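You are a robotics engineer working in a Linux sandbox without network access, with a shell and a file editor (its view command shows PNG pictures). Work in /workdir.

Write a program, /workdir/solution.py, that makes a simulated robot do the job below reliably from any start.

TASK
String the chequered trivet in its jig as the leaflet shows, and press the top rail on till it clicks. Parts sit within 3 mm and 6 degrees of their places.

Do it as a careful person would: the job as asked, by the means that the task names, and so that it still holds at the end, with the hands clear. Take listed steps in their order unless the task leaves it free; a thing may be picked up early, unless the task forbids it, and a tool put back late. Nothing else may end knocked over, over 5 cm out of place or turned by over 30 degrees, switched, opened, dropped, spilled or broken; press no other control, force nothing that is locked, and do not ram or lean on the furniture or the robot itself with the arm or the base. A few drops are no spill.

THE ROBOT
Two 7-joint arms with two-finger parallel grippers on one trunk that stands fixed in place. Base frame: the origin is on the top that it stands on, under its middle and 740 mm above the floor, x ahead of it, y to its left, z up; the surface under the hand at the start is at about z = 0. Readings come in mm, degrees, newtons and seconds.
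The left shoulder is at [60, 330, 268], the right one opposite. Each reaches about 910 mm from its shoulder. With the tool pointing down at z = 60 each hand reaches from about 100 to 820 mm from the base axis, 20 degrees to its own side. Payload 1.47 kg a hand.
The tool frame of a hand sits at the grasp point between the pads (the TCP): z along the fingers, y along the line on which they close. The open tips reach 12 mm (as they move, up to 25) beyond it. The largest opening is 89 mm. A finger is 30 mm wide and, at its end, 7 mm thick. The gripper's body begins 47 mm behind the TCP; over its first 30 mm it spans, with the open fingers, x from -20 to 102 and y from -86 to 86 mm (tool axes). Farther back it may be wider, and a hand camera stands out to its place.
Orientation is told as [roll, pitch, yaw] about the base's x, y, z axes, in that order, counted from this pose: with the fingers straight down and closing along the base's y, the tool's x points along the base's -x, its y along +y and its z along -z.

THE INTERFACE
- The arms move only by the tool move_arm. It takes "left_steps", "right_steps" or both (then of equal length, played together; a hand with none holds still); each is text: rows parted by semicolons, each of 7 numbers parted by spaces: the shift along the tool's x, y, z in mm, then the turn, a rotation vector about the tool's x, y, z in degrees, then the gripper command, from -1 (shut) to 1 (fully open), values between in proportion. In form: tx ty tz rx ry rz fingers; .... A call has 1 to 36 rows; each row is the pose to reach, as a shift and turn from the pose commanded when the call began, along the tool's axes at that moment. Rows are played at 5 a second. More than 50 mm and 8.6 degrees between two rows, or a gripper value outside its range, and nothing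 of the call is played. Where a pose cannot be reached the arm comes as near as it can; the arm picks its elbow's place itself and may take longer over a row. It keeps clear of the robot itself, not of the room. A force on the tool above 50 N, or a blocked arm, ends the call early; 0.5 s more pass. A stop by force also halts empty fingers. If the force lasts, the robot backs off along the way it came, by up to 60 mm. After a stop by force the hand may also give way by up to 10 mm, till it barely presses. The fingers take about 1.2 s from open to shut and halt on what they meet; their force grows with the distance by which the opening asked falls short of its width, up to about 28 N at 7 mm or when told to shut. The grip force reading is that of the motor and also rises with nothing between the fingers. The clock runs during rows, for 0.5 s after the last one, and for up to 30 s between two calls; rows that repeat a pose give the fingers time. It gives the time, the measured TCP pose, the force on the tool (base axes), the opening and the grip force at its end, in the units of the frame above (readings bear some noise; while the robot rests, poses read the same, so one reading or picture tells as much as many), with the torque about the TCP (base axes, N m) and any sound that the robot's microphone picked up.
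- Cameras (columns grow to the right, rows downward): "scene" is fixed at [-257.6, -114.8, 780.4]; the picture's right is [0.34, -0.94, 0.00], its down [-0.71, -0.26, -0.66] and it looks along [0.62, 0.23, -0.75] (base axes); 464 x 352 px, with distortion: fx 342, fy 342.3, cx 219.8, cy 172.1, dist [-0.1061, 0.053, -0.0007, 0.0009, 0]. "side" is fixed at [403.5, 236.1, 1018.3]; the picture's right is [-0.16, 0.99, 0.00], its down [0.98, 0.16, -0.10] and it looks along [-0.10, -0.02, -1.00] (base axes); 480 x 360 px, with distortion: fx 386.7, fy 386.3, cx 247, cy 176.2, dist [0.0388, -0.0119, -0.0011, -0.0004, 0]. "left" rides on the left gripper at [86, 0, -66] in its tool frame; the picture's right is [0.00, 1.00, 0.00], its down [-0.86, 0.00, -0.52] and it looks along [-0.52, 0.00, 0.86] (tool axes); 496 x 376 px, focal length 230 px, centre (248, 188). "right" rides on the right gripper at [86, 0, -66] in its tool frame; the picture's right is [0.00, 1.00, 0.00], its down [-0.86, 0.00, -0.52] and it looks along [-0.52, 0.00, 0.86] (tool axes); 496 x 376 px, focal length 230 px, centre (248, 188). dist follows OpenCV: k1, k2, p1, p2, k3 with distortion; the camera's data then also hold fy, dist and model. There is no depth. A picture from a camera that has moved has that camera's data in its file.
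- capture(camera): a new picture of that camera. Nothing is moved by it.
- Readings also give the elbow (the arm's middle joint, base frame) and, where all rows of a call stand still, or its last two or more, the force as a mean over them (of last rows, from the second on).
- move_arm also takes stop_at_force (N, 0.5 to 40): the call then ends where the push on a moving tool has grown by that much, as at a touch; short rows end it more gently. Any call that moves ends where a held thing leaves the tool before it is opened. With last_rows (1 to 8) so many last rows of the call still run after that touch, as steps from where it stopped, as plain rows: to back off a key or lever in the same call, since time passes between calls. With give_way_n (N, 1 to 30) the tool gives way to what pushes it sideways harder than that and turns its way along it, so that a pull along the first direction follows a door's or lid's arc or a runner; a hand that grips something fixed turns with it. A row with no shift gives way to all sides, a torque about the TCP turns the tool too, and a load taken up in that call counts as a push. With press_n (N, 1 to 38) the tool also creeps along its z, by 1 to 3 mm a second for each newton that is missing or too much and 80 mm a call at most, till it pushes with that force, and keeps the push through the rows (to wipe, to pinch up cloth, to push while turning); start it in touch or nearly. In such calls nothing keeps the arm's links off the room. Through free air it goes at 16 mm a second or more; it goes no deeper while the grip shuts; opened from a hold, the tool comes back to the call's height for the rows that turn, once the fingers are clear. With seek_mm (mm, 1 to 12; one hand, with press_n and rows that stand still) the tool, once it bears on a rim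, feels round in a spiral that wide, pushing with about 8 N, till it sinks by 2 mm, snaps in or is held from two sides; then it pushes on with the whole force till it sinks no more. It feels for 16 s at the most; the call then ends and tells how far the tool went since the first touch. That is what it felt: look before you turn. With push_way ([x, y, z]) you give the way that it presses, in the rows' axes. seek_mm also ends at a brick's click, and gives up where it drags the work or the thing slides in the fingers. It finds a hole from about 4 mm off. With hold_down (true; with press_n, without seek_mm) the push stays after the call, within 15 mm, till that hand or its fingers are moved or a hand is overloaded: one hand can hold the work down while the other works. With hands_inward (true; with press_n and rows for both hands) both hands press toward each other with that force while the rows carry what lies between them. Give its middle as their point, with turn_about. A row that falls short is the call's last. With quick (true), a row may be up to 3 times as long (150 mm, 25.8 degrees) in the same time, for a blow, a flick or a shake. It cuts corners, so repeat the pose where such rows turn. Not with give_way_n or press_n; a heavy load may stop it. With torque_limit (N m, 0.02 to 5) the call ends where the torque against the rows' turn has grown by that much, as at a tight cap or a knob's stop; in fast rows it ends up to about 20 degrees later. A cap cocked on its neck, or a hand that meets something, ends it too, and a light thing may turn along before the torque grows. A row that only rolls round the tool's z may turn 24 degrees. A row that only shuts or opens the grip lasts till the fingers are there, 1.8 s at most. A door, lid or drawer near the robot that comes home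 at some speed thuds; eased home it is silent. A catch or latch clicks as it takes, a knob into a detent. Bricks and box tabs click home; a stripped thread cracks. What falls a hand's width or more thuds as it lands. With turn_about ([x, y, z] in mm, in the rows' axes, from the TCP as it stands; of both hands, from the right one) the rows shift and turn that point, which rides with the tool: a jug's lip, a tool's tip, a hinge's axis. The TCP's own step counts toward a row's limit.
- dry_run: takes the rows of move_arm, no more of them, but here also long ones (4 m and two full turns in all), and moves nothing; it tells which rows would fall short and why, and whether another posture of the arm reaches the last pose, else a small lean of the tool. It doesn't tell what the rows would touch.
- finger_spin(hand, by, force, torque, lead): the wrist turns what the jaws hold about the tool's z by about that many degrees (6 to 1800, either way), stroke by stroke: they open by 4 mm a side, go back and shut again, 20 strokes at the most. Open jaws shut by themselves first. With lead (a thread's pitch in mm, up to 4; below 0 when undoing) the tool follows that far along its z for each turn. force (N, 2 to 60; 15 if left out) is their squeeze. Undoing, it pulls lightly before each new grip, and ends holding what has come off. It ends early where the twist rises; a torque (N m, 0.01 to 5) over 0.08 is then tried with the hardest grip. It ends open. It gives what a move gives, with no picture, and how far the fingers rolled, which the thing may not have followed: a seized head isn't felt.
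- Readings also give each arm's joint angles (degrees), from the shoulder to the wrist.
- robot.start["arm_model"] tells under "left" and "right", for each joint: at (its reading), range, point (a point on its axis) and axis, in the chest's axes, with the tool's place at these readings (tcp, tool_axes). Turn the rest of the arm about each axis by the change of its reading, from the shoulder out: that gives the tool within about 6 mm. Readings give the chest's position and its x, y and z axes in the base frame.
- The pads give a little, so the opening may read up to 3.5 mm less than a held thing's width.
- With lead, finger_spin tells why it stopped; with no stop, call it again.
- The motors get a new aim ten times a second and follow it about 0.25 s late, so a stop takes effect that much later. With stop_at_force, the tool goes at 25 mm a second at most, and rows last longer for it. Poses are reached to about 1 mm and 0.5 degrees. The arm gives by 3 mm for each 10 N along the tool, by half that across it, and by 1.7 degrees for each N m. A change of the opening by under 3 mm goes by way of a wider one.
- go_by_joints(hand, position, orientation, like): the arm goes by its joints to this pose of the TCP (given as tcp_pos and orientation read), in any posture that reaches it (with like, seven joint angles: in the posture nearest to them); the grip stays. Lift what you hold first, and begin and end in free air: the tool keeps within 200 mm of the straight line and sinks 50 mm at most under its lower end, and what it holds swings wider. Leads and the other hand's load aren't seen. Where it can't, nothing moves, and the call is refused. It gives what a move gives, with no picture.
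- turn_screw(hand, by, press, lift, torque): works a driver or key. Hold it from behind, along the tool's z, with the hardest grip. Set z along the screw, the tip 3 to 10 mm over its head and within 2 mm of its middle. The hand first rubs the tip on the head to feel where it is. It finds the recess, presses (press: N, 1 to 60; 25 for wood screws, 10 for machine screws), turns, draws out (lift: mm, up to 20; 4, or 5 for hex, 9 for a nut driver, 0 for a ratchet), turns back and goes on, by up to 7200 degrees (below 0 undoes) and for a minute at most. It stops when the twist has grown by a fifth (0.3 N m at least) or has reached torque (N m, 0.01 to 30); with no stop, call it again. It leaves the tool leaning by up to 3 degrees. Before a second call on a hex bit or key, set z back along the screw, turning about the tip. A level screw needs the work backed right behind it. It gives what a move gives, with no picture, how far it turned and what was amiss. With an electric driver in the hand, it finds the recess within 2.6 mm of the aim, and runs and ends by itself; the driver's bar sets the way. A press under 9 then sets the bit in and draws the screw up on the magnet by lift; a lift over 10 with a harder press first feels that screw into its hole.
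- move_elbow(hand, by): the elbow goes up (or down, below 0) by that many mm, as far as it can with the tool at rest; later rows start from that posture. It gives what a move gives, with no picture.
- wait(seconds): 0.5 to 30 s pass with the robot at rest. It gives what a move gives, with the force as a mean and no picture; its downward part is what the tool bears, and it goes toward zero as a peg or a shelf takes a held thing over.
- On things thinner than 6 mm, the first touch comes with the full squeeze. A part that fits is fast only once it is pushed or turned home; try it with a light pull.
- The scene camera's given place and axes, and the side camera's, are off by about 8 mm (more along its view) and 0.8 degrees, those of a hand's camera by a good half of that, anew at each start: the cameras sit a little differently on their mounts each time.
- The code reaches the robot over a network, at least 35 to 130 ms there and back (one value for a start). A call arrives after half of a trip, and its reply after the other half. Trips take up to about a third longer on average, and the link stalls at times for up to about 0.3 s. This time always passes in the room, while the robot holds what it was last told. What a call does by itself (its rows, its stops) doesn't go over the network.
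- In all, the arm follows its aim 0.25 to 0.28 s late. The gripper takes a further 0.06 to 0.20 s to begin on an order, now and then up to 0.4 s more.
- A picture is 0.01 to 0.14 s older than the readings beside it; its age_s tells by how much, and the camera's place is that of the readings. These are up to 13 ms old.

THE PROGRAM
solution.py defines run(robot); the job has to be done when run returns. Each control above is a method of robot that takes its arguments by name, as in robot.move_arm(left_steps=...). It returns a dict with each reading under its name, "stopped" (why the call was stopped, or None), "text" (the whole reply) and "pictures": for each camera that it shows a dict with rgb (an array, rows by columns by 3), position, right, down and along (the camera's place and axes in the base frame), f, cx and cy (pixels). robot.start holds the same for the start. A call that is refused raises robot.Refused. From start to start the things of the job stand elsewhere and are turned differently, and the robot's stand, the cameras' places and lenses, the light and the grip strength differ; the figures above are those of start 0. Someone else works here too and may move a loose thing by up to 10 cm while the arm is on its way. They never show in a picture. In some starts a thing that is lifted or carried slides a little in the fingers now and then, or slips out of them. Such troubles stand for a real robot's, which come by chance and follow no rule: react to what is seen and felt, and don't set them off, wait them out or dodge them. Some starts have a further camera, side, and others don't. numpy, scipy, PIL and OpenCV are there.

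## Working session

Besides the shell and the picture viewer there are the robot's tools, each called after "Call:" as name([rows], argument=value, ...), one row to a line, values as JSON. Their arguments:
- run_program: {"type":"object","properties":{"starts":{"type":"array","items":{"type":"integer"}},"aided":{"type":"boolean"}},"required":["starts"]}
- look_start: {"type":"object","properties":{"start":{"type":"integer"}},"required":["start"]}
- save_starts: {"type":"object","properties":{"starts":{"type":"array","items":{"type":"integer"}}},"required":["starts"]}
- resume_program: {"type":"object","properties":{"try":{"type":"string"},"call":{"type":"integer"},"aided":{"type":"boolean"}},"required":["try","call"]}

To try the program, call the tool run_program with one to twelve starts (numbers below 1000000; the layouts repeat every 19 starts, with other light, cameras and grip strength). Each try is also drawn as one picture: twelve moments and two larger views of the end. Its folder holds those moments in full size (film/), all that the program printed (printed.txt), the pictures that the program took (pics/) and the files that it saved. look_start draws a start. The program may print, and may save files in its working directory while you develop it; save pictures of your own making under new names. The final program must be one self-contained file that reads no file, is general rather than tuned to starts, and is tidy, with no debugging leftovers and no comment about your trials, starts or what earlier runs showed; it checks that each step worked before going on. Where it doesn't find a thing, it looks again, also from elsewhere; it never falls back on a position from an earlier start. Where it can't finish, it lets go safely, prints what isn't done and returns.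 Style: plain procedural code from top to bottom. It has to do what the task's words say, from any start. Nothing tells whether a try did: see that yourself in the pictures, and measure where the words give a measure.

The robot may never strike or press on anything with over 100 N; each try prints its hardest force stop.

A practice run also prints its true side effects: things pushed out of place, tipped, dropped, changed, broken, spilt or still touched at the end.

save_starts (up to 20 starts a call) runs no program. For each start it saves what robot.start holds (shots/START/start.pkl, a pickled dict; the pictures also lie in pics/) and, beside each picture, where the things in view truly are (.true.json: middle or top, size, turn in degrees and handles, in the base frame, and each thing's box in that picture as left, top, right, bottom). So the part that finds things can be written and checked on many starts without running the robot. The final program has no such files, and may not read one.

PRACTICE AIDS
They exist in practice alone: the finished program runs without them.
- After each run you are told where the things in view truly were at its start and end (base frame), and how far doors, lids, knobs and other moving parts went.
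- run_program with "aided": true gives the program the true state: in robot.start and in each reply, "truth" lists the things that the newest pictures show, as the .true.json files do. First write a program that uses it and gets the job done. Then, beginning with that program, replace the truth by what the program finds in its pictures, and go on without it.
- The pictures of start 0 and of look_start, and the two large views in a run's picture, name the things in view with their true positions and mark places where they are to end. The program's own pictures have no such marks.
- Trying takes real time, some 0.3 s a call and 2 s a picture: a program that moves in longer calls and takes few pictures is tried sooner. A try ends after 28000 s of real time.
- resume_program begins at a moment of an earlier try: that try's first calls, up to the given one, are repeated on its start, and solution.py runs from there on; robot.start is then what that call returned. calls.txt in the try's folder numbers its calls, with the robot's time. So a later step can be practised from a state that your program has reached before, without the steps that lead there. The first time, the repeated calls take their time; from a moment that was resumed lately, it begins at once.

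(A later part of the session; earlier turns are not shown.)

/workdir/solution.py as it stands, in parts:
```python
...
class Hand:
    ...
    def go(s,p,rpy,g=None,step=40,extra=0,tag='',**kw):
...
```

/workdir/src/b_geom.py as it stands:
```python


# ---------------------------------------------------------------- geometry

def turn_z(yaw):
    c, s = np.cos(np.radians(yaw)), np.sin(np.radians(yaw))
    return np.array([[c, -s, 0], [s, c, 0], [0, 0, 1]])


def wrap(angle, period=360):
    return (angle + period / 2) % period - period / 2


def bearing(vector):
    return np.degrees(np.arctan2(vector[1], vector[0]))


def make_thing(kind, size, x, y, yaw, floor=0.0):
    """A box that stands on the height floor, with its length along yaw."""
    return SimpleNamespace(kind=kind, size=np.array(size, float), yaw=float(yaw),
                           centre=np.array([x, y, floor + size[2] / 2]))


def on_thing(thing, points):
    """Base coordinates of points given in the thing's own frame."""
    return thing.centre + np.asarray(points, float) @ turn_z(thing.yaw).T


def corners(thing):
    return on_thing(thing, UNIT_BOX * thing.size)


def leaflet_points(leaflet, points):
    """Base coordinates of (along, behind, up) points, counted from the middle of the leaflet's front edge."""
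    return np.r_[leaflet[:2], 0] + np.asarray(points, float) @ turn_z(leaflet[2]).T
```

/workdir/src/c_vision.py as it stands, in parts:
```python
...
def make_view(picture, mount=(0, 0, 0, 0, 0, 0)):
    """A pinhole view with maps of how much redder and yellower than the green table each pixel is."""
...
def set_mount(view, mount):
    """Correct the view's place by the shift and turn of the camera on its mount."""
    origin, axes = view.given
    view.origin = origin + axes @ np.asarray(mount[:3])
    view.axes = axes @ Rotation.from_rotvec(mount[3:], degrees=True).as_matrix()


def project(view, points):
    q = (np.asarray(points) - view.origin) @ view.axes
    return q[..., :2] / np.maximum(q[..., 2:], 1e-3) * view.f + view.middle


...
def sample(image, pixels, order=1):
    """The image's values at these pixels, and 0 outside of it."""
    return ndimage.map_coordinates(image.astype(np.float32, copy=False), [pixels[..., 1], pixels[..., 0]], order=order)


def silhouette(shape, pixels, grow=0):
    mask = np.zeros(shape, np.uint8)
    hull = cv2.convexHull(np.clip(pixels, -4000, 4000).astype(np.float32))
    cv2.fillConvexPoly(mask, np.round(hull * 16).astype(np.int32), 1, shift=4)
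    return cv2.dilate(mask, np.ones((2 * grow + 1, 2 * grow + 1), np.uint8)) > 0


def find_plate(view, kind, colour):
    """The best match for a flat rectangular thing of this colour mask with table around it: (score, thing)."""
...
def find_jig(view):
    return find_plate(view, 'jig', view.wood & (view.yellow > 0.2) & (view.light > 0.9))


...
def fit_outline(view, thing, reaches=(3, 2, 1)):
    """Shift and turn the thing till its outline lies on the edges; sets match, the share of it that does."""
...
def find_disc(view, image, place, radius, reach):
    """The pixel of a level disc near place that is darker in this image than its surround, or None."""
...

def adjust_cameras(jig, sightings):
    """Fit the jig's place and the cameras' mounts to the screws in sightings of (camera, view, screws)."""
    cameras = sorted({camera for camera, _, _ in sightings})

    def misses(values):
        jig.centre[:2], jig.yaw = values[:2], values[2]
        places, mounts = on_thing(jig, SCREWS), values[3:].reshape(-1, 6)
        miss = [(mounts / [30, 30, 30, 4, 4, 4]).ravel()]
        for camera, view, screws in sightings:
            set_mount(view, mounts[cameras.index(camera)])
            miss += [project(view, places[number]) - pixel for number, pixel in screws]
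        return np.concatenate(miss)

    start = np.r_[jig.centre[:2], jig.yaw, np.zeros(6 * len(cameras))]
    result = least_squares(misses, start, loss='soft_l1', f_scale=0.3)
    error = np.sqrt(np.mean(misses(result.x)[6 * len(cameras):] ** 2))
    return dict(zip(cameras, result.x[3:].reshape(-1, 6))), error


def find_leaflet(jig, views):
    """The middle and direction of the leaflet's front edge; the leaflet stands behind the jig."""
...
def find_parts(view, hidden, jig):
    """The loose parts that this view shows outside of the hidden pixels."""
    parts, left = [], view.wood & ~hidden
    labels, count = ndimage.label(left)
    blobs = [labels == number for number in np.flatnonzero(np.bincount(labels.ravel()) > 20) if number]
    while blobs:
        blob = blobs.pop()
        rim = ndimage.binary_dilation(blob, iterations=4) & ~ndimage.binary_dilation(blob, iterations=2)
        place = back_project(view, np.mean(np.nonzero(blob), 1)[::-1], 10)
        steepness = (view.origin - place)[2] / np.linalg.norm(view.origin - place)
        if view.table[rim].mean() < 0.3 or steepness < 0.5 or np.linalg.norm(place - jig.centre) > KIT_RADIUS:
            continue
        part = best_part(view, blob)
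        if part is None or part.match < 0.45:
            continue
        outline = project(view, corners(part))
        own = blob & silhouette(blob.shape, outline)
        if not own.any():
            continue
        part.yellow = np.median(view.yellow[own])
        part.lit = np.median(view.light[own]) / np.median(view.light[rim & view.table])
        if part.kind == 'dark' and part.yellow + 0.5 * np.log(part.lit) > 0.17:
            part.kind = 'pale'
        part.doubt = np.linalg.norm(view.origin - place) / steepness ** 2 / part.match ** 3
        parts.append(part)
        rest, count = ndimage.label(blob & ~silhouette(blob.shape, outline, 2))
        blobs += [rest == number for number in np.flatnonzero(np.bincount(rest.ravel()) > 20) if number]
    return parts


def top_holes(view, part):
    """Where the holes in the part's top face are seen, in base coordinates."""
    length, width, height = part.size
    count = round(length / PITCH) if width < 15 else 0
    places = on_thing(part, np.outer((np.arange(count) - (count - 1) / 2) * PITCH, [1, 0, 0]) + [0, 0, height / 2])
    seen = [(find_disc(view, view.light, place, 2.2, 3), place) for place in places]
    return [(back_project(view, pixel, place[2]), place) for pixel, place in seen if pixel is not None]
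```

View /workdir/v/a.png

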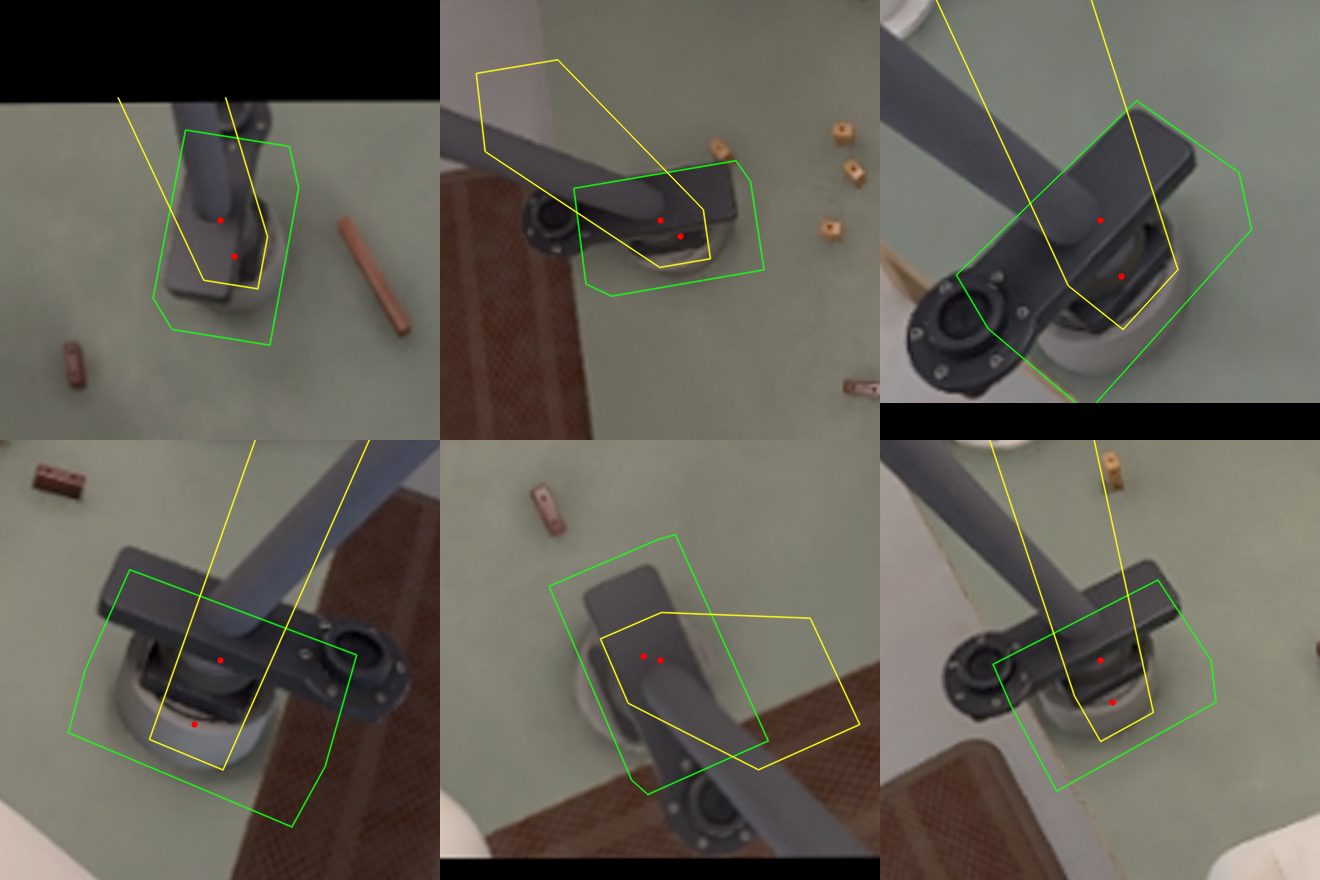

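```bash
cd /workdir && cat > src/a_head.py <<'E'
"""String the chequered trivet in its jig and press the top rail on.

The hand cameras find the jig, the leaflet and the loose parts, and are calibrated on the jig's screws.
Each part is looked at once more from close by, picked, threaded with a force stop and felt for its seat.
Lengths are in mm, angles in degrees, forces in N. A pose is [x, y, z, roll, pitch, yaw] of a TCP.
"""
from itertools import permutations, product
from types import SimpleNamespace

import cv2
import numpy as np
from scipy import ndimage
from scipy.optimize import least_squares
from scipy.spatial.transform import Rotation

# The kit. Sizes are (length, width, height) of a thing as it stands in the trivet or on the table.
PITCH = 19.5
SIZES = {
    'pale': (19.4, 12.0, 39.0),
    'dark': (39.0, 12.0, 19.4),
    'top rail': (117.0, 12.0, 19.4),
    'rod rail': (117.0, 12.0, 108.0),
    'holder': (148.0, 52.0, 18.0),
    'jig': (198.0, 71.0, 14.0),
}
UNIT_BOX = np.array(list(product((-0.5, 0.5), repeat=3)))
HOLDER_SHAPE = np.r_[UNIT_BOX, UNIT_BOX[1::2] * [0.96, 0.71, 1.9]]
BEVEL = np.array([1.5, 0.0, 1.5])
SCREWS = np.array([[u, v, 7.6] for u in (-87.05, 87.05) for v in (-22.95, 22.95)])
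BRACKETS = (142.0, 37.0, 30.0)
LEAFLET = (420.0, 175.0, 265.0)
ROD_TIPS = 122.0
KIT_RADIUS = 620.0

# The leaflet's steps: the part, its place along the jig, the height of its foot, and how far the fingers
# are set off along the jig so that they pass the neighbouring block.
STEPS = [SimpleNamespace(kind=kind, along=rods * PITCH, foot=foot, offset=offset) for kind, rods, foot, offset in (
    ('rod rail', 0, 14.0, 0),
    ('pale', -2.5, 33.4, 0), ('pale', -1.5, 33.4, 8.5), ('pale', 2.5, 33.4, 0), ('pale', 1.5, 33.4, -8.5),
    ('dark', 0, 33.4, 0), ('dark', 0, 52.8, 0),
    ('pale', -0.5, 72.2, 0), ('pale', 0.5, 72.2, 8.5),
    ('dark', -2, 72.2, 0), ('dark', -2, 91.6, 0), ('dark', 2, 72.2, 0), ('dark', 2, 91.6, 0),
    ('top rail', 0, 111.0, 0),
)]

# The hand.
GRIP_HEIGHTS = {'rod rail': 68.0, 'pale': 45.0, 'dark': 28.0, 'top rail': 28.0}  # of the TCP over the foot
FINGER_TIPS = 25.2
PALM = 47.0
CAMERA = np.array([86.0, 0.0, -66.0])
SIGHT = np.array([-0.33, 0.0, 0.944])  # a ray of the hand camera that passes clear of the fingers
SHOULDERS = {'left': np.array([60.0, 330.0]), 'right': np.array([60.0, -330.0])}
OPEN = 24.0
HOVER = 175.0


class Setback(Exception):
    """A step went wrong in a way that a new look and a new try can mend."""


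class GiveUp(Exception):
    """The job can't be finished."""
E
python - <<'E'
s=open('/workdir/src/c_vision.py').read()
s=s.replace('''        part.yellow = np.median(view.yellow[own])
        part.lit = np.median(view.light[own]) / np.median(view.light[rim & view.table])
        if part.kind == 'dark' and part.yellow + 0.5 * np.log(part.lit) > 0.17:
            part.kind = 'pale'
        part.doubt = np.linalg.norm(view.origin - place) / steepness ** 2 / part.match ** 3
''','''        if part.kind == 'dark' and np.percentile(view.yellow[own], 70) > 0.19:
            part.kind = 'pale'
        around = silhouette(blob.shape, outline, 4) & ~silhouette(blob.shape, outline, 3)
        whole = view.table[around].mean() * sample(np.ones(blob.shape), outline, 0).mean()
        part.doubt = np.linalg.norm(view.origin - place) / steepness ** 2 / (part.match * whole ** 2 + 1e-3) ** 3
''').replace("    labels, count = ndimage.label(left)\n","    labels, _ = ndimage.label(left)\n").replace("rest, count = ndimage","rest, _ = ndimage")
s=s.replace('''def adjust_cameras''','''def find_screws(view, jig, reach):
    """The jig's screws that this view shows, as (number, pixel)."""
    pixels = [find_disc(view, view.warmth, place, 3.8, reach) for place in on_thing(jig, SCREWS)]
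    return [(number, pixel) for number, pixel in enumerate(pixels) if pixel is not None]


def adjust_cameras''').replace("mounts / [30, 30, 30, 4, 4, 4]","mounts / [20, 20, 30, 2, 2, 2]")
open('/workdir/src/c_vision.py','w').write(s)
E
cat >> src/b_geom.py <<'E'


def tool_axes(pose):
    """The tool's x, y and z as columns."""
    return Rotation.from_euler('xyz', pose[3:], degrees=True).as_matrix() * [-1, 1, -1]


def at_height(pose, height):
    return np.r_[pose[:2], height, pose[3:]]


def line(start, goal, step):
    """Poses on the straight way to goal, without start."""
    change = np.r_[(goal - start)[:3], wrap((goal - start)[3:])]
    count = int(np.ceil(max(np.linalg.norm(change[:3]) / step, np.abs(change[3:]).sum() / 8, 1e-3)))
    return [start + change * k / count for k in range(1, count + 1)]


def box_of(thing, margin=0.0):
    """A box as its centre, its axes in rows and its half sizes."""
    return thing.centre, turn_z(thing.yaw).T, thing.size / 2 + margin


def hand_boxes(pose, gap, load=None):
    """Boxes round the fingers, their links, the body, the camera, the wrist and a load given in the tool's frame."""
    half, axes = gap / 2, tool_axes(pose)
    finger = [(-16, 16, half, half + 7.5, 14, FINGER_TIPS), (-16, 16, half, half + 15, -14, 14),
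              (-17, 17, half, half + 36, -30, -14), (-17, 17, half, half + 54, -52, -30)]
    spans = np.array(finger + [(x0, x1, -y1, -y0, z0, z1) for x0, x1, y0, y1, z0, z1 in finger] + [
        (-24, 35, -56, 56, -90, -PALM), (-60, 40, -56, 56, -200, -83), (30, 113, -18, 18, -100, -62),
        (-85, 85, -85, 85, -320, -200)], float).reshape(-1, 3, 2)
    boxes = [(pose[:3] + axes @ span.mean(1), axes.T, (span[:, 1] - span[:, 0]) / 2) for span in spans]
    if load is not None:
        boxes.append((pose[:3] + axes @ load[0], load[1] @ axes.T, load[2]))
    return boxes


def in_tool_frame(box, pose):
    axes = tool_axes(pose)
    return (box[0] - pose[:3]) @ axes, box[1] @ axes, box[2]


def separation(boxes, others):
    """The least clear distance between two sets of boxes along a separating axis; below 0 where they overlap."""
    (centre_a, axes_a, half_a), (centre_b, axes_b, half_b) = [map(np.array, zip(*group)) for group in (boxes, others)]
    apart = centre_b[None] - centre_a[:, None]
    reach = np.linalg.norm(half_a, axis=1)[:, None, None] + half_b[None]
    a, b = np.nonzero((np.abs(np.einsum('bij,abj->abi', axes_b, apart)) < reach + 70).all(-1))
    if not len(a):
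        return 70.0
    crossed = np.cross(axes_a[a][:, :, None], axes_b[b][:, None]).reshape(-1, 9, 3)
    tests = np.concatenate([axes_a[a], axes_b[b], crossed], 1)
    lengths = np.linalg.norm(tests, axis=-1)
    gaps = np.abs(np.einsum('nkj,nj->nk', tests, apart[a, b]))
    for axes, half in ((axes_a[a], half_a[a]), (axes_b[b], half_b[b])):
        gaps -= np.einsum('nki,ni->nk', np.abs(np.einsum('nkj,nij->nki', tests, axes)), half)
    return np.where(lengths > 0.05, gaps / np.maximum(lengths, 0.05), -np.inf).max(1).min()
E
cat > src/d_motion.py <<'E'


# ---------------------------------------------------------------- the room as obstacles

def rod_rail_in_holder(work):
    return make_thing('rod rail', SIZES['rod rail'], *work.holder.centre[:2], work.holder.yaw, SIZES['holder'][2])


def obstacles(work, without=None):
    """Boxes, with margins, round all that a hand must not touch."""
    jig, leaflet = work.jig, work.leaflet
    width, depth, height = LEAFLET
    lean = turn_z(leaflet[2]) @ Rotation.from_rotvec([-np.arctan2(depth, height), 0, 0]).as_matrix()
    boxes = [
        box_of(make_thing('table', (4000, 4000, 100), 0, 0, 0, -100), 1),
        box_of(make_thing('mast foot', (205, 104, 110), -32, 0, 0), 5),
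        box_of(make_thing('mast', (260, 44, 800), -120, 0, 0, 100), 5),
        box_of(make_thing('wall', (4000, 100, 2000), *leaflet_points(leaflet, (0, depth + 60, 0))[:2], leaflet[2]), 25),
        (leaflet_points(leaflet, (0, depth / 2, height / 2)) + 60 * lean[:, 1], lean.T,
         np.array([width / 2, 60, np.hypot(depth, height) / 2]) + 6),
        box_of(jig, 1.5),
        box_of(make_thing('brackets', BRACKETS, *jig.centre[:2], jig.yaw), 1.5),
    ]
    if work.done:
        boxes.append(box_of(make_thing('trivet', (117, 12, ROD_TIPS), *jig.centre[:2], jig.yaw), 2))
    if work.holder is not None:
        boxes.append(box_of(make_thing('holder', (148, 52, 26), *work.holder.centre[:2], work.holder.yaw), 2))
        if work.holder_full:
            boxes.append(box_of(rod_rail_in_holder(work), 2))
    return boxes + [box_of(part, 1.5) for part in work.parts if part is not without]


def is_clear(boxes, poses, gap=OPEN, load=None, margin=0.0):
    return all(separation(hand_boxes(pose, gap, load), boxes) >= margin for pose in poses)


# ---------------------------------------------------------------- moving

def note_readings(work, reply):
    for arm in work.arms:
        arm.measured = np.r_[reply[arm.name + '_tcp_pos'], reply[arm.name + '_orientation']]
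        arm.opening = reply[arm.name + '_finger_gap']
        arm.joints = reply[arm.name + '_joint angles']
    work.heard += ' ' + str(reply.get('heard') or '')


def rows_for(arm, poses, gap):
    start, fingers = tool_axes(arm.pose), np.clip(gap / 44.4 - 1, -1, 1)
    rows = [np.r_[(pose[:3] - arm.pose[:3]) @ start,
                  Rotation.from_matrix(start.T @ tool_axes(pose)).as_rotvec(degrees=True), fingers] for pose in poses]
    return {arm.name + '_steps': ';'.join(' '.join(f'{value:.3f}' for value in row) for row in rows)}


def play(work, arm, poses, gap=None, touch=None):
    """Take the hand through the poses. With touch, stop at that force and tell whether it was met."""
    arm.gap = arm.gap if gap is None else gap
    arm.parked, options = False, {'stop_at_force': touch} if touch else {}
    for chunk in np.array_split(np.array(poses), -(-len(poses) // 20)):
        try:
            reply = work.robot.move_arm(**rows_for(arm, chunk, arm.gap), **options)
        except work.robot.Refused as refusal:
            raise Setback(f'a move was refused: {refusal}')
        note_readings(work, reply)
        stopped, start = reply['stopped'] or '', arm.pose
        touched = bool(touch) and 'as much as was asked' in stopped
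        astray = np.abs(np.r_[(arm.measured - chunk[-1])[:3], wrap((arm.measured - chunk[-1])[3:])]).max() > 12
        if touched:
            way = np.array(line(start, chunk[-1], 0.1))
            arm.pose = way[np.argmin(np.linalg.norm(way[:, :3] - arm.measured[:3], axis=1))]
        else:
            arm.pose = arm.measured if stopped or astray else chunk[-1]
        if arm.load is not None and ('left the tool' in stopped or arm.opening < 0.5 * arm.width):
            arm.load = None
            work.lost_at = arm.measured[:3]
            raise Setback('the part slipped out of the fingers')
        if touched:
            return True
        if (stopped and 'left the tool' not in stopped) or astray:
            raise Setback(f'the {arm.name} hand did not get there: {stopped}')
    return False


def move(work, arm, pose, step=40, gap=None, touch=None):
    return play(work, arm, line(arm.pose, pose, 5 if touch else step), gap, touch)


def set_fingers(work, arm, gap):
    play(work, arm, [arm.pose], gap)


def settle(work, arm, pose):
    """Go to the pose, and take any lasting error of the arm out of its commanded pose."""
    for _ in range(5):
        move(work, arm, pose, 30)
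        error = np.r_[(arm.measured - pose)[:3], wrap((arm.measured - pose)[3:])]
        close = np.abs(error).max() < 1.2
        arm.pose = arm.pose + error * (0.3 if close else 0.6)
        if close:
            return


def polar(arm, pose):
    """The pose's bearing and distance from the shoulder, and the wrist's twist: 0 with the camera outward."""
    reach = pose[:2] - SHOULDERS[arm.name]
    return bearing(reach), np.linalg.norm(reach), wrap(pose[5] - bearing(reach) - 180)


def strain(arm, pose):
    """How awkward a pose is for an arm; infinite where it is out of the question."""
    azimuth, radius, twist = polar(arm, pose)
    wrist = pose[:3] - 240 * tool_axes(pose)[:, 2]
    stretch = np.linalg.norm(wrist - np.r_[SHOULDERS[arm.name], 268])
    if radius < 110 or stretch > 725 or abs(twist) > 168 or abs(azimuth) > 135:
        return np.inf
    near = min(polar(arm, np.r_[wrist, pose[3:]])[1], radius + 60)
    return (max(0, 290 - near) / 40) ** 2 + (max(0, stretch - 580) / 50) ** 2 + (max(0, abs(twist) - 110) / 25) ** 2


def sweep(arm, start, goal):
    """Poses from start to goal that keep off the arm's own foot and don't run the wrist into its stop."""
    (_, radius_0, twist_0), (_, radius_1, twist_1) = polar(arm, start), polar(arm, goal)
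    if np.linalg.norm(start[:2] - arm.pose[:2]) < 20 and abs(wrap(start[5] - arm.pose[5])) < 5:
        wrist = arm.joints[6] * arm.wrist_sense
        twist_0 = wrist + wrap(twist_0 - wrist)
    poses = []
    for t in np.linspace(0, 1, 200):
        pose = start + t * (goal - start)
        azimuth, radius, _ = polar(arm, pose)
        least = min(270, radius_0 + t * (radius_1 - radius_0))
        pose[:2] = SHOULDERS[arm.name] + turn_z(azimuth)[:2, 0] * max(radius, least)
        pose[5] = azimuth + 180 + twist_0 + t * (twist_1 - twist_0)
        poses.append(pose)
    steps = np.diff(poses, axis=0)
    rows = np.maximum(np.linalg.norm(steps[:, :3], axis=1) / 42, np.linalg.norm(wrap(steps[:, 3:]), axis=1) / 7.5)
    rows = np.r_[0, np.cumsum(rows)]
    marks = np.linspace(0, rows[-1], int(rows[-1]) + 2)[1:-1]
    return [poses[k] for k in np.searchsorted(rows, marks)] + [goal]


def route(work, arm, start, goal, boxes, gap=OPEN, load=None):
    """A way from start to goal that is clear of the boxes, or None."""
    inward = SHOULDERS[arm.name] - (start[:2] + goal[:2]) / 2
    hub = np.r_[(start[:2] + goal[:2]) / 2 + inward * max(0, 1 - 300 / np.linalg.norm(inward)), 0, 0, 0, 0]
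    hub[5] = polar(arm, hub)[0] + 180 + (polar(arm, start)[2] + polar(arm, goal)[2]) / 2
    for stops, level in product(([], [hub]), (0, max(start[2], goal[2]), 240, 330)):
        ends = [at_height(pose, max(pose[2], level)) for pose in (start, goal)]
        stops = [ends[0]] + [at_height(stop, max(ends[0][2], ends[1][2])) for stop in stops] + [ends[1]]
        across = [pose for a, b in zip(stops, stops[1:]) for pose in sweep(arm, a, b)]
        up = line(start, ends[0], 40) if level > start[2] else []
        down = line(ends[1], goal, 40) if level > goal[2] else []
        margin = min([10] + [separation(hand_boxes(end, gap, load), boxes) - 0.1 for end in ends])
        finely = [pose for a, b in zip(ends[:1] + across, across) for pose in line(a, b, 15)]
        if is_clear(boxes, finely, gap, load, margin):
            return up + across + down
    return None


def can_follow(work, arm, poses):
    """Whether the arm, from where it is, can follow these poses."""
    poses = [poses[k] for k in np.unique(np.linspace(0, len(poses) - 1, 36).round().astype(int))]
    try:
        return arm.name + ' hand would fall short' not in work.robot.dry_run(**rows_for(arm, poses, arm.gap))
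    except work.robot.Refused:
        return False


def try_travel(work, arm, goal):
    """Take the empty hand to goal if there is a clear way that the arm can follow."""
    boxes = obstacles(work)
    way = is_clear(boxes, [goal], margin=8) and route(work, arm, arm.pose, goal, boxes)
    if not way or not can_follow(work, arm, way):
        return False
    play(work, arm, way, OPEN)
    return True


def park(work, arm):
    """Take the hand up and aside, away from the jig and the wall."""
    other = SHOULDERS['left' if arm.name == 'right' else 'right']
    boxes, places = obstacles(work), []
    for azimuth, twist in product(range(-105, 106, 15), (-90, -45, 0, 45, 90)):
        pose = np.r_[SHOULDERS[arm.name] + 320 * turn_z(azimuth)[:2, 0], 320, 0, 0, azimuth + 180 + twist]
        away = min(np.linalg.norm(pose[:2] - work.jig.centre[:2]), 550) + min(np.linalg.norm(pose[:2] - other), 850)
        if is_clear(boxes, [pose], margin=40):
            places.append((0.2 * abs(azimuth) + 0.1 * abs(twist - polar(arm, arm.pose)[2]) - away, pose))
    for _, pose in sorted(places, key=lambda place: place[0])[:12]:
        if try_travel(work, arm, pose):
            break
    arm.parked = True


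def make_room_for(work, arm):
    for other in work.arms:
        if other is not arm and not other.parked:
            park(work, other)
E
cat > src/e_look.py <<'E'


# ---------------------------------------------------------------- looking

def take_view(work, arm):
    return make_view(work.robot.capture(camera=arm.name)['pictures'][arm.name], arm.mount)


def viewing_poses(arm, point, distance):
    """Poses from which the arm's camera sees point from this distance, each with its cost."""
    poses = []
    for twist, pitch in product(range(-150, 151, 30), (20, 5, -10, -25)):
        pose = np.r_[point, 0, pitch, polar(arm, np.r_[point, 0, 0, 0])[0] + 180 + twist]
        pose[:3] -= tool_axes(pose) @ (CAMERA + distance * SIGHT)
        pose[2] = max(pose[2], HOVER)
        poses.append((strain(arm, pose) + ((20 - pitch) / 20) ** 2, pose))
    return [(cost, pose) for cost, pose in poses if cost < np.inf]


def look_at(work, point, distance, arms=None, twist=None):
    """A view of point from the arm and pose that suit best, or None. twist asks for a side to look from."""
    choices = []
    for arm in arms or work.arms:
        for cost, pose in viewing_poses(arm, point, distance):
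            wanted, weight = (polar(arm, arm.pose)[2], 120) if twist is None else (twist, 25)
            choices.append((cost + abs(polar(arm, pose)[2] - wanted) / weight + 1.5 * arm.parked, arm, pose))
    boxes = obstacles(work)
    choices = [choice for choice in sorted(choices, key=lambda c: c[0]) if is_clear(boxes, [choice[2]], margin=8)]
    for _, arm, pose in choices[:25]:
        make_room_for(work, arm)
        if try_travel(work, arm, pose):
            return take_view(work, arm)
    return None


def known_pixels(work, view):
    """The pixels that show the jig, the trivet, the holder or the leaflet."""
    width, depth, height = LEAFLET
    shapes = [corners(work.jig), leaflet_points(work.leaflet, [
        (u * width, t * depth, t * height) for u in (-0.5, 0.5) for t in (0, 0.6)])]
    built = max([BRACKETS[2]] + [step.foot + SIZES[step.kind][2] for step in STEPS[1:work.done]])
    shapes.append(corners(make_thing('trivet', (117, 12, built + 4), *work.jig.centre[:2], work.jig.yaw)))
    shapes.append(corners(make_thing('brackets', BRACKETS, *work.jig.centre[:2], work.jig.yaw)))
    if work.holder is not None:
        shapes.append(on_thing(work.holder, HOLDER_SHAPE * work.holder.size))
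        if work.holder_full:
            shapes.append(corners(make_thing('rail', (117, 12, 38), *work.holder.centre[:2], work.holder.yaw)))
    return np.any([silhouette(view.wood.shape, project(view, shape), 2) for shape in shapes], 0)


def shows_table(view, thing):
    """The share of the thing's inside where the view shows bare table instead."""
    inside = np.array(list(product((-0.35, 0, 0.35), (-0.2, 0.2), (-0.2, 0.2)))) * thing.size
    return sample(view.table, project(view, on_thing(thing, inside))).mean()


def take_in(work, view):
    """Bring what is known of the loose things up to date with a view; returns the parts that it shows."""
    if work.holder is None or shows_table(view, work.holder) > 0.15:
        work.holder = None
        score, holder = find_plate(view, 'holder', view.wood & ~known_pixels(work, view))
        if score > 0.9 and np.linalg.norm(holder.centre - work.jig.centre) < KIT_RADIUS:
            work.holder = fit_outline(view, holder, (5, 3, 2))
    found = find_parts(view, known_pixels(work, view), work.jig)
    work.parts = [part for part in work.parts if shows_table(view, part) < 0.6]
    for new in found:
        cover = silhouette(view.wood.shape, project(view, corners(new)))
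        rivals = [old for old in work.parts if not any(old is other for other in found) and (
            cover & silhouette(cover.shape, project(view, on_thing(old, 0.7 * UNIT_BOX * old.size)))).any()]
        new.tries = max([old.tries for old in rivals], default=0)
        if all(new.doubt < 2 * old.doubt for old in rivals):
            work.parts = [part for part in work.parts if not any(part is old for old in rivals)] + [new]
    for part in work.parts:
        part.doubt *= 1.03
    return found


def locate_jig(work):
    """Find the jig and the leaflet roughly, from the first pictures or else from raised hands."""
    views = [make_view(picture) for picture in work.robot.start['pictures'].values()]
    found = [find_jig(view) for view in views]
    for arm, turn in product(work.arms, (0, 50, 100, 150)):
        if max(score for score, _ in found) > 0.9:
            break
        _, radius, twist = polar(arm, arm.pose)
        goal = at_height(arm.pose, 400)
        goal[:2] += (SHOULDERS[arm.name] - goal[:2]) * max(0, 1 - 330 / radius)
        goal[5] -= np.sign(twist) * 50 * (turn > 0)
        way = sweep(arm, arm.pose, goal)
        if can_follow(work, arm, way):
            play(work, arm, way, OPEN)
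            views += [take_view(work, arm), make_view(work.robot.capture(camera='scene')['pictures']['scene'])]
            found += [find_jig(view) for view in views[-2:]]
    score, work.jig = max(found, key=lambda item: item[0])
    if score < 0.6:
        raise GiveUp('the jig was not found')
    work.leaflet, _ = find_leaflet(work.jig, views)


def survey(work):
    """Look over the table with both hands, and calibrate their cameras on the jig's screws."""
    close, views = [], []
    for arm in sorted(work.arms, key=lambda arm: -np.linalg.norm(SHOULDERS[arm.name] - work.jig.centre[:2])):
        outward = np.sign((SHOULDERS[arm.name] - work.jig.centre[:2]) @ turn_z(work.jig.yaw)[:2, 0])
        side = np.sign(polar(arm, arm.pose)[2])
        views.append((arm, look_at(work, on_thing(work.jig, (250 * outward, 0, 0)), 430, [arm], 110 * side)))
        for twist in (135, 50, -50, -135):
            view = look_at(work, work.jig.centre, 250, [arm], twist * side)
            score, jig = find_jig(view) if view else (0, None)
            if score > 0.6:
                jig.yaw = work.jig.yaw + wrap(jig.yaw - work.jig.yaw, 180)
                close.append((arm.name, view, find_screws(view, fit_outline(view, jig, (6, 3, 2)), 8)))
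                views.append((arm, view))
    for _ in range(2):
        close = [sighting for sighting in close if len(sighting[2]) >= 2]
        if len(close) < 2:
            raise GiveUp('the screws of the jig were not found')
        mounts, _ = adjust_cameras(work.jig, close)
        close = [(name, view, find_screws(view, work.jig, 2.5)) for name, view, _ in close]
    for arm in work.arms:
        arm.mount = mounts.get(arm.name, arm.mount)
    views = [(arm, view) for arm, view in views if view]
    for arm, view in views:
        set_mount(view, arm.mount)
    work.leaflet, _ = find_leaflet(work.jig, [view for _, view in views])
    for _, view in views:
        take_in(work, view)


def search(work, is_found):
    """Look over the table, place after place, till is_found tells that the missing thing is known."""
    places = [leaflet_points(np.r_[work.jig.centre[:2], work.leaflet[2]], (along, behind, 0))
              for behind in (-30, -260) for along in (0, 330, -330)]
    for twist, place in product((None, 90, -90), places):
        if is_found():
            return True
        view = look_at(work, place, 400 if twist is None else 330, twist=twist)
        if view:
            take_in(work, view)
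    return is_found()
E
cat > src/f_task.py <<'E'


# ---------------------------------------------------------------- picking

def is_upright(work, part):
    """Whether the part stands as it is to sit in the trivet."""
    upside_down = part.kind == 'top rail' and work.rail_holes[2] > 0.5
    return abs(part.size[2] - SIZES[part.kind][2]) < 1 and not upside_down


def choose_part(work, kind):
    """The part of this kind that is best to fetch next; it is searched for if none is known."""
    def known():
        if kind == 'rod rail' and work.holder_full:
            return [rod_rail_in_holder(work)] if work.holder is not None else []
        return [part for part in work.parts if part.kind == kind and part.tries < 6]

    if not search(work, known):
        raise GiveUp(f'no {kind} part that can be picked up was found')
    if kind == 'rod rail' and work.holder_full:
        return known()[0]
    hand = min(work.arms, key=lambda arm: arm.parked).pose[:3]
    return min(known(), key=lambda part: (part.tries + (part.doubt > 3000) + 0.5 * (not is_upright(work, part)),
                                          np.linalg.norm(part.centre - hand)))


def look_closely(work, view, part):
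    """The part as this close view shows it, placed by its holes where it has some on top, or None."""
    found = [other for other in take_in(work, view) if other.kind == part.kind]
    if part.kind == 'rod rail' and work.holder_full:
        if work.holder is None or fit_outline(view, work.holder, (4, 2, 1)).match < 0.5:
            return None
        return rod_rail_in_holder(work)
    seen = min(found, key=lambda other: np.linalg.norm(other.centre - part.centre), default=None)
    if seen is None or np.linalg.norm(seen.centre - part.centre) > 60:
        return None
    work.parts = [other for other in work.parts if separation([box_of(other)], [box_of(seen)]) > -3] + [seen]
    holes = top_holes(view, seen)
    if seen.kind == 'top rail' and seen.size[0] > 100:
        if len(holes) >= 3:
            work.rail_holes = np.array([0.0, 0.0, 1.0])
    elif holes:
        seen.centre[:2] += np.mean([place - expected for place, expected in holes], 0)[:2]
    return seen


def upright_grasp(part, yaw, offset):
    """The pose that grips an upright part from above, set off by offset along the direction yaw."""
    foot = part.centre[2] - part.size[2] / 2
    return np.r_[part.centre[:2] + offset * turn_z(yaw)[:2, 0], foot + GRIP_HEIGHTS[part.kind], 0, 0, yaw]


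def carry_start(grasp, load):
    """The pose straight above the grasp at which the load clears the blocks on the table."""
    centre, axes, half = hand_boxes(grasp, 0, load)[-1]
    return at_height(grasp, grasp[2] + max(10, 62 - centre[2] + np.abs(axes[:, 2]) @ half))


def plan_transfer(work, arm, part, grasp, gap, goal, lowest):
    """The way to the pose above the grasp, if the arm can then grip the part, carry it to goal and lower it."""
    boxes, load = obstacles(work), in_tool_frame(box_of(part), grasp)
    hover = at_height(grasp, max(HOVER, grasp[2] + 60))
    down, lifted = line(hover, grasp, 15), carry_start(grasp, load)
    if not is_clear(boxes, down[::-1] + [hover], gap):
        return None
    full, work.holder_full = work.holder_full, False
    carry = route(work, arm, lifted, goal, obstacles(work, part), part.size[1], load)
    work.holder_full = full
    make_room_for(work, arm)
    way = carry and route(work, arm, arm.pose, hover, boxes)
    if way and can_follow(work, arm, way + [grasp]) and can_follow(
            work, arm, way[2::3] + [hover, grasp, lifted] + carry + [goal, lowest, lowest]):
        return way
    return None


def plan_fitting(work, part, step):
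    """An arm and a grasp from above with which the upright part can be taken straight to its place, or None."""
    choices = []
    for arm, flip, sense in product(work.arms, (0, 180), (1, -1)):
        grasp = upright_grasp(part, part.yaw + flip, sense * step.offset)
        seat = np.r_[on_thing(work.jig, (step.along + step.offset, 0, 0))[:2], step.foot + GRIP_HEIGHTS[step.kind],
                     0, 0, work.jig.yaw + (sense < 0) * 180]
        turn = abs(polar(arm, grasp)[2] - polar(arm, seat)[2]) + abs(polar(arm, grasp)[2] - polar(arm, arm.pose)[2])
        cost = strain(arm, at_height(grasp, HOVER)) + strain(arm, grasp) + strain(arm, seat)
        choices.append((cost + turn / 200 + 2 * arm.parked, arm, grasp, seat, sense))
    for cost, arm, grasp, seat, sense in sorted(choices, key=lambda choice: choice[0]):
        above = at_height(seat, GRIP_HEIGHTS[step.kind] + (62 if step.kind == 'rod rail' else ROD_TIPS + 16))
        for gap in (OPEN, 19.0):
            if cost < np.inf and is_clear(obstacles(work), [grasp], gap):
                way = plan_transfer(work, arm, part, grasp, gap, above, seat)
                if way:
                    return SimpleNamespace(arm=arm, way=way, gap=gap, yaw=grasp[5], offset=sense * step.offset,
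                                           above=above)
                break
    return None


def grip(work, arm, part, grasp, gap, width):
    """Go down round the part, shut the fingers on it and lift it."""
    move(work, arm, at_height(grasp, max(arm.pose[2], grasp[2] + 60)), gap=gap)
    tips_clear = part.centre[2] + part.size[2] / 2 + FINGER_TIPS + 15
    settle(work, arm, at_height(grasp, max(tips_clear, 75, grasp[2] + 20)))
    work.lost_at = part.centre
    if shows_table(take_view(work, arm), part) > 0.4 and part.kind != 'rod rail':
        raise Setback('the part is no longer where it was seen')
    if move(work, arm, grasp, touch=8):
        raise Setback('the fingers met something on the way down')
    set_fingers(work, arm, 0)
    if not -0.4 * width < arm.opening - width < 3:
        raise Setback('the fingers did not shut on the part')
    work.parts = [other for other in work.parts if other is not part]
    work.holder_full &= part.kind != 'rod rail'
    work.lost_at, arm.width = None, width
    centre, axes, half = in_tool_frame(box_of(part), arm.measured)
    arm.load = (centre * [1, 0, 1], axes, half)
    play(work, arm, line(arm.pose, at_height(grasp, grasp[2] + 12), 6)
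         + line(at_height(grasp, grasp[2] + 12), carry_start(grasp, arm.load), 20))


def carry(work, arm, goal):
    way = route(work, arm, arm.pose, goal, obstacles(work), arm.width, arm.load)
    if way is None:
        raise Setback('there is no clear way for the part')
    play(work, arm, way)


def release(work, arm, gap=OPEN):
    """Open the fingers and take the hand straight up."""
    arm.load = None
    set_fingers(work, arm, gap)
    move(work, arm, at_height(arm.pose, max(HOVER, arm.pose[2] + 40)), 25)


def put_down(work, arm, pose):
    """Carry the load over pose, lower it till it stands on the table, and let go."""
    carry(work, arm, carry_start(pose, arm.load))
    settle(work, arm, at_height(pose, pose[2] + 15))
    move(work, arm, at_height(pose, pose[2] - 1.5), touch=4)
    release(work, arm, arm.width + 10)


def free_places(work):
    """Clear places on the table from which an arm can take a part to the jig."""
    boxes, places = obstacles(work)[1:], []
    for along, behind in product(range(-300, 301, 40), range(-200, 101, 40)):
        place = leaflet_points(np.r_[work.jig.centre[:2], work.leaflet[2]], (along, behind, 0))
        fetchable = any(270 < np.linalg.norm(place[:2] - shoulder) < 600
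                        and np.linalg.norm(work.jig.centre[:2] - shoulder) < 640 for shoulder in SHOULDERS.values())
        room = separation([box_of(make_thing('place', (1, 1, 120), *place[:2], 0))], boxes)
        if fetchable and room > 35 and place[0] > 130:
            places.append((place, min(room, 70)))
    return places


def placing_poses(work, arm, grasp, load, tip):
    """Poses, with costs, that set the load on a free place after pitching the hand by tip."""
    poses = []
    for (place, room), twist in product(work.places, range(-135, 136, 45)):
        pose = np.r_[place, 0, grasp[4] + tip, polar(arm, np.r_[place, 0, 0, 0])[0] + 180 + twist]
        axes = tool_axes(pose)
        pose[:3] += [0, 0, np.abs(load[1] @ axes[2]) @ load[2]] - axes @ load[0]
        turn = abs(polar(arm, pose)[2] - polar(arm, grasp)[2])
        poses.append((strain(arm, pose) + np.linalg.norm(pose[:2] - grasp[:2]) / 200 + turn / 150 - room / 20, pose))
    return sorted((item for item in poses if item[0] < np.inf), key=lambda item: item[0])


def leaning_grasps(work, part, tipping):
    """Grasps of a part, best first, as (arm, pose, width, tip): with tipping, those that can lay it over."""
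    leans = ((-30, 90), (60, -90), (-40, 90), (50, -90)) if tipping else [
        (pitch, 0) for pitch in (0, 15, -15, 30, -30, 45, 60)]
    boxes, grasps = obstacles(work), []
    for arm, quarter, (pitch, tip) in product(work.arms, range(4), leans):
        width = part.size[1 - quarter % 2]
        if width > 50 or (tipping and quarter % 2):
            continue
        for aside, depth in sorted(product((0, 5, -5, 10, -10), (17, 21, 25, 28, 31)),
                                   key=lambda pad: abs(pad[0]) / 3 + pad[1]):
            pose = np.r_[part.centre, 0, pitch, part.yaw + 90 * quarter]
            pose[:3] -= tool_axes(pose) @ [aside, 0, depth]
            laid = np.r_[0, 0, 0, 0, pitch + tip, 0]
            laid[2] = part.size[0 if tipping else 2] / 2 - tool_axes(laid)[2] @ [aside, 0, depth]
            holes = tool_axes(laid) @ tool_axes(pose).T @ work.rail_holes
            cost = strain(arm, pose) + abs(pitch) / 30 + depth / 6 + abs(aside) / 10 + quarter % 2 + arm.parked
            if cost == np.inf or (tipping and part.kind == 'top rail' and holes[2] > 0.5):
                break
            if is_clear(boxes[:1], [laid]) and is_clear(boxes, [pose], width + 9):
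                grasps.append((cost, arm, pose, width, tip))
                break
    return [grasp[1:] for grasp in sorted(grasps, key=lambda grasp: grasp[0])]


def shift_part(work, part):
    """Set a part that is awkward to grip on a free place; one that is not upright is laid over on the way."""
    tipping = not is_upright(work, part)
    work.places = free_places(work)
    grasps = leaning_grasps(work, part, tipping)[:10]
    for arm, grasp, width, tip in grasps + (leaning_grasps(work, part, False)[:10] if tipping else []):
        load, boxes = in_tool_frame(box_of(part), grasp), obstacles(work, part)
        poses = (pose for _, pose in placing_poses(work, arm, grasp, load, tip)
                 if is_clear(boxes[1:], [pose, at_height(pose, pose[2] + 40)], width + 10, load, 10))
        for _, pose in zip(range(2), poses):
            way = plan_transfer(work, arm, part, grasp, width + 9, carry_start(pose, load), pose)
            if way:
                play(work, arm, way, width + 9)
                grip(work, arm, part, grasp, width + 9, width)
                put_down(work, arm, pose)
                if part.kind == 'top rail':
                    work.rail_holes = tool_axes(pose) @ tool_axes(grasp).T @ work.rail_holes
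                work.lost_at = hand_boxes(pose, 0, load)[-1][0]
                return


def look_round(work):
    """Look where a part was last lost or set down."""
    if work.lost_at is not None:
        place, work.lost_at = np.r_[work.lost_at[:2], 0], None
        for part in work.parts:
            part.doubt *= 2
        view = look_at(work, place, 330)
        if view:
            take_in(work, view)


def fetch(work, step):
    """Pick up a part for this step; returns the plan for fitting it."""
    for _ in range(30):
        look_round(work)
        part = choose_part(work, step.kind)
        plan = is_upright(work, part) and plan_fitting(work, part, step)
        if plan:
            play(work, plan.arm, plan.way, OPEN)
            seen = look_closely(work, take_view(work, plan.arm), part)
            if seen and is_upright(work, seen) and np.linalg.norm(seen.centre - part.centre) < 12:
                turn = wrap(seen.yaw - plan.yaw, 180)
                grasp = upright_grasp(seen, plan.yaw + turn, plan.offset)
                if abs(turn) < 15 and is_clear(obstacles(work), line(grasp, at_height(grasp, HOVER), 15) + [grasp],
                                               plan.gap):
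                    grip(work, plan.arm, seen, grasp, plan.gap, 3 if step.kind == 'rod rail' else 12)
                    return plan
        else:
            view = look_at(work, part.centre, 250, twist=(None, 90, -90)[part.tries % 3])
            seen = view and look_closely(work, view, part)
            if seen and not (is_upright(work, seen) and plan_fitting(work, seen, step)):
                shift_part(work, seen)
        (seen or part).tries += 1
    raise GiveUp(f'no {step.kind} part could be picked up')


# ---------------------------------------------------------------- fitting

def foot_pose(work, arm, step, foot, aside=(0, 0)):
    """The pose at which the held part is over its place in the jig with its foot at this height."""
    yaw = work.jig.yaw + 180 * (abs(wrap(arm.pose[5] - work.jig.yaw)) > 90)
    pose = np.r_[on_thing(work.jig, (step.along + aside[0], aside[1], 0))[:2], foot + arm.load[2][2], 0, 0, yaw]
    pose[:3] -= tool_axes(pose) @ arm.load[0]
    return pose


def foot_height(arm):
    return arm.measured[2] - arm.load[0][2] - arm.load[2][2]


def enter(work, arm, step, mouth, depth, force):
    """Lower the held part till its foot is depth under the height mouth, trying beside where it is stopped."""
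    clear = mouth + 12
    for aside in ((0, 0), (0, 0), (1.6, 0), (-1.6, 0), (0, 1.6), (0, -1.6), (3.2, 0), (-3.2, 0)):
        settle(work, arm, foot_pose(work, arm, step, clear, aside))
        if not move(work, arm, foot_pose(work, arm, step, mouth - depth, aside), touch=force):
            return aside
        clear = max(foot_height(arm), mouth) + 5
        move(work, arm, at_height(arm.pose, foot_pose(work, arm, step, clear)[2]))
    raise Setback('the part did not go in')


def fit_rod_rail(work, arm, step):
    """Stand the rod rail in the jig's slot."""
    aside = enter(work, arm, step, BRACKETS[2], 6, 10)
    if not move(work, arm, foot_pose(work, arm, step, step.foot - 5, aside), touch=12):
        raise Setback('the rod rail did not meet the floor of the slot')
    release(work, arm)


def thread(work, arm, step):
    """Thread a block or the top rail on its rods and push it down to its seat."""
    aside = enter(work, arm, step, ROD_TIPS, 5, 5)
    aside = (aside[0] / 2, 0)
    lowest = ROD_TIPS + 3 - PALM - GRIP_HEIGHTS[step.kind]
    foot = max(step.foot - 4, lowest)
    work.heard = ''
    for force, wiggle in ((7, 0), (12, 1.2), (12, -1.2), (18, 0)):
        touched = move(work, arm, foot_pose(work, arm, step, foot, (aside[0] + wiggle, 0)), touch=force)
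        if not touched or (foot_height(arm) < step.foot + 9 and (step.kind != 'top rail' or 'snap' in work.heard)):
            break
    height = foot_height(arm)
    release(work, arm)
    if height > max(step.foot, lowest) + 9 or height < step.foot - 3:
        raise GiveUp(f'a {step.kind} part did not come to sit at its height')


def recover(work):
    """After a setback: set down what a hand still holds, and take the hands up."""
    for arm in work.arms:
        if arm.load is not None:
            move(work, arm, at_height(arm.pose, max(arm.pose[2], HOVER + 15)), 15)
            work.places, load = free_places(work), arm.load
            for _, pose in placing_poses(work, arm, arm.pose, load, 0)[:20]:
                way = route(work, arm, arm.pose, carry_start(pose, load), obstacles(work), arm.width, load)
                if way and is_clear(obstacles(work)[1:], [pose], OPEN, load, 10) and can_follow(work, arm, way + [pose]):
                    put_down(work, arm, pose)
                    work.lost_at = pose[:3]
                    break
            else:
                raise GiveUp('there is no place to set the part down')
        elif not arm.parked:
            set_fingers(work, arm, max(OPEN, arm.opening + 8))
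            move(work, arm, at_height(arm.pose, max(arm.pose[2], HOVER)), 25)


def do_step(work, step):
    """Fetch and fit one part, trying anew after setbacks."""
    for attempt in range(10):
        try:
            if attempt:
                recover(work)
            plan = fetch(work, step)
            carry(work, plan.arm, plan.above)
            (fit_rod_rail if step.kind == 'rod rail' else thread)(work, plan.arm, step)
            return
        except Setback as setback:
            print(f'Trying again, as {setback}.')
    raise GiveUp(f'the {step.kind} part could not be fitted')


def run(robot):
    work = SimpleNamespace(robot=robot, arms=[], jig=None, leaflet=None, holder=None, holder_full=True, parts=[],
                           done=0, heard='', lost_at=None, rail_holes=np.zeros(3))
    for name in SHOULDERS:
        model = robot.start['arm_model'][name]
        work.arms.append(SimpleNamespace(name=name, gap=88.8, load=None, width=0, parked=False, mount=np.zeros(6),
                                         wrist_sense=np.sign(model['axis'][6][2])))
    note_readings(work, robot.start)
    for arm in work.arms:
        arm.pose = arm.measured
    try:
        locate_jig(work)
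        survey(work)
        for step in STEPS:
            do_step(work, step)
            work.done += 1
        print('The trivet is strung and the top rail has clicked.')
    except (GiveUp, Setback) as reason:
        print(f'Not done: {reason}. {work.done} of {len(STEPS)} parts are fitted.')
    for arm in work.arms:
        if not arm.parked and work.jig is not None:
            park(work, arm)
E
sed -i 's/    return SimpleNamespace(kind=kind, size=np.array(size, float), yaw=float(yaw),/    return SimpleNamespace(kind=kind, size=np.array(size, float), yaw=float(yaw), tries=0,/' src/b_geom.py
cat > dev/trace.py <<'E'


# ======== development wrapper
import time as _t, pickle as _pk, functools as _ft, traceback as _tb
_LOG=[];_F=[None];_ST={'t':0,'truth':[]}
def _f(x):
    if isinstance(x,np.ndarray): return '['+' '.join(f'{v:.1f}' for v in x.ravel())+']'
    if isinstance(x,float): return f'{x:.2f}'
    if isinstance(x,SimpleNamespace):
        if hasattr(x,'name'): return x.name
        if hasattr(x,'centre'): return f"<{x.kind} {_f(x.centre)} y{x.yaw:.0f} h{x.size[2]:.0f} m{getattr(x,'match',0):.2f} d{getattr(x,'doubt',0):.0f} t{x.tries}>"
        if hasattr(x,'foot'): return f'<{x.kind} {x.along} {x.foot}>'
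        if hasattr(x,'way'): return f'<plan {x.arm.name} yaw {x.yaw:.0f} gap {x.gap}>'
        return '.'
    if isinstance(x,(list,tuple)): return '('+','.join(_f(v) for v in x)+')' if len(x)<5 else f'({len(x)})'
    if isinstance(x,dict): return '{'+','.join(f'{k}:{_f(v)}' for k,v in x.items())+'}'
    return str(x)[:200]
def _p(*a): print(f"{_ST['t']:.0f}",*a,file=_F[0],flush=True)
def _wrap(name,enter=False):
    fn=globals()[name]
    def w(*a,**k):
        if enter: _p('>>',name,*[_f(x) for x in a[1:]])
        try: r=fn(*a,**k)
        except Exception as e: _p('!!',name,repr(e)[:200]);raise
        if not enter: _p('<<',name,*[_f(x) for x in a[1:] if not callable(x)],'=',_f(r))
        if name in('survey',):
            W=a[0];_p('jig',_f(W.jig),W.jig.yaw,'leaflet',_f(W.leaflet),'holder',_f(W.holder));_p('parts',*[_f(x) for x in W.parts])
        if name=='do_step':
            _p('truth',*[f"{t['name'].replace('large ','')[:4]}{[int(v) for v in t['centre']]}y{t['yaw']:.0f}t{t['tilt']}" for t in _ST['truth'] if t['centre'][2]>40 and 'leaf' not in t['name']])
        return r
    globals()[name]=w
for _n in _TRACE_OUT: _wrap(_n)
for _n in _TRACE_IN: _wrap(_n,True)
class _R:
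    def __init__(s,r): s.r=r;s.start=r.start;s.Refused=r.Refused;s.n=0
    def __getattr__(s,name):
        def call(**k):
            s.n+=1
            r=getattr(s.r,name)(**k);_ST['t']=r.get('time_s',_ST['t'])
            if r.get('truth'): _ST['truth']=r['truth']
            if name=='move_arm':
                h='left' if 'left_steps' in k else 'right'
                _p(f'  #{s.n} mv',h[0],k[h+'_steps'].count(';')+1,r[h+'_tcp_pos'],r[h+'_orientation'],'F',r[h+'_wrist_force'],'gap',r[h+'_finger_gap'],'J',[round(j) for j in r[h+'_joint angles']],k.get('stop_at_force',''),('STOP '+r['stopped'][:110]) if r['stopped'] else '',('HEARD '+r['heard']) if r.get('heard') else '')
            elif name=='dry_run': _p(f'  #{s.n} dry',r['text'].split('truth')[0][:230].replace('\n',' '))
            else: _p(f'  #{s.n}',name,k)
            return r
        return call
_run=run
def run(robot):
    _F[0]=open('out.txt','w');t0=_t.time();c0=_t.process_time()
    try: _run(_R(robot))
    except Exception: _p(_tb.format_exc());raise
    finally: _p('REAL',round(_t.time()-t0),'CPU',round(_t.process_time()-c0))
E
cat > dev/build.sh <<'E'
#!/bin/bash
cd /workdir
cat src/*.py > solution.py
if [ "$1" != final ]; then
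cat >> solution.py <<'X'


_TRACE_OUT='survey do_step adjust_cameras find_leaflet choose_part plan_fitting look_closely enter'.split()
_TRACE_IN='do_step park look_at grip shift_part put_down recover release thread fit_rod_rail'.split()
X
cat dev/trace.py >> solution.py
fi
python -c "import solution" && wc -l solution.py
E
chmod +x dev/build.sh; dev/build.sh; python -m pyflakes solution.py 2>&1 | head
```

```text
1179 solution.py
python3.13: No module named pyflakes
```

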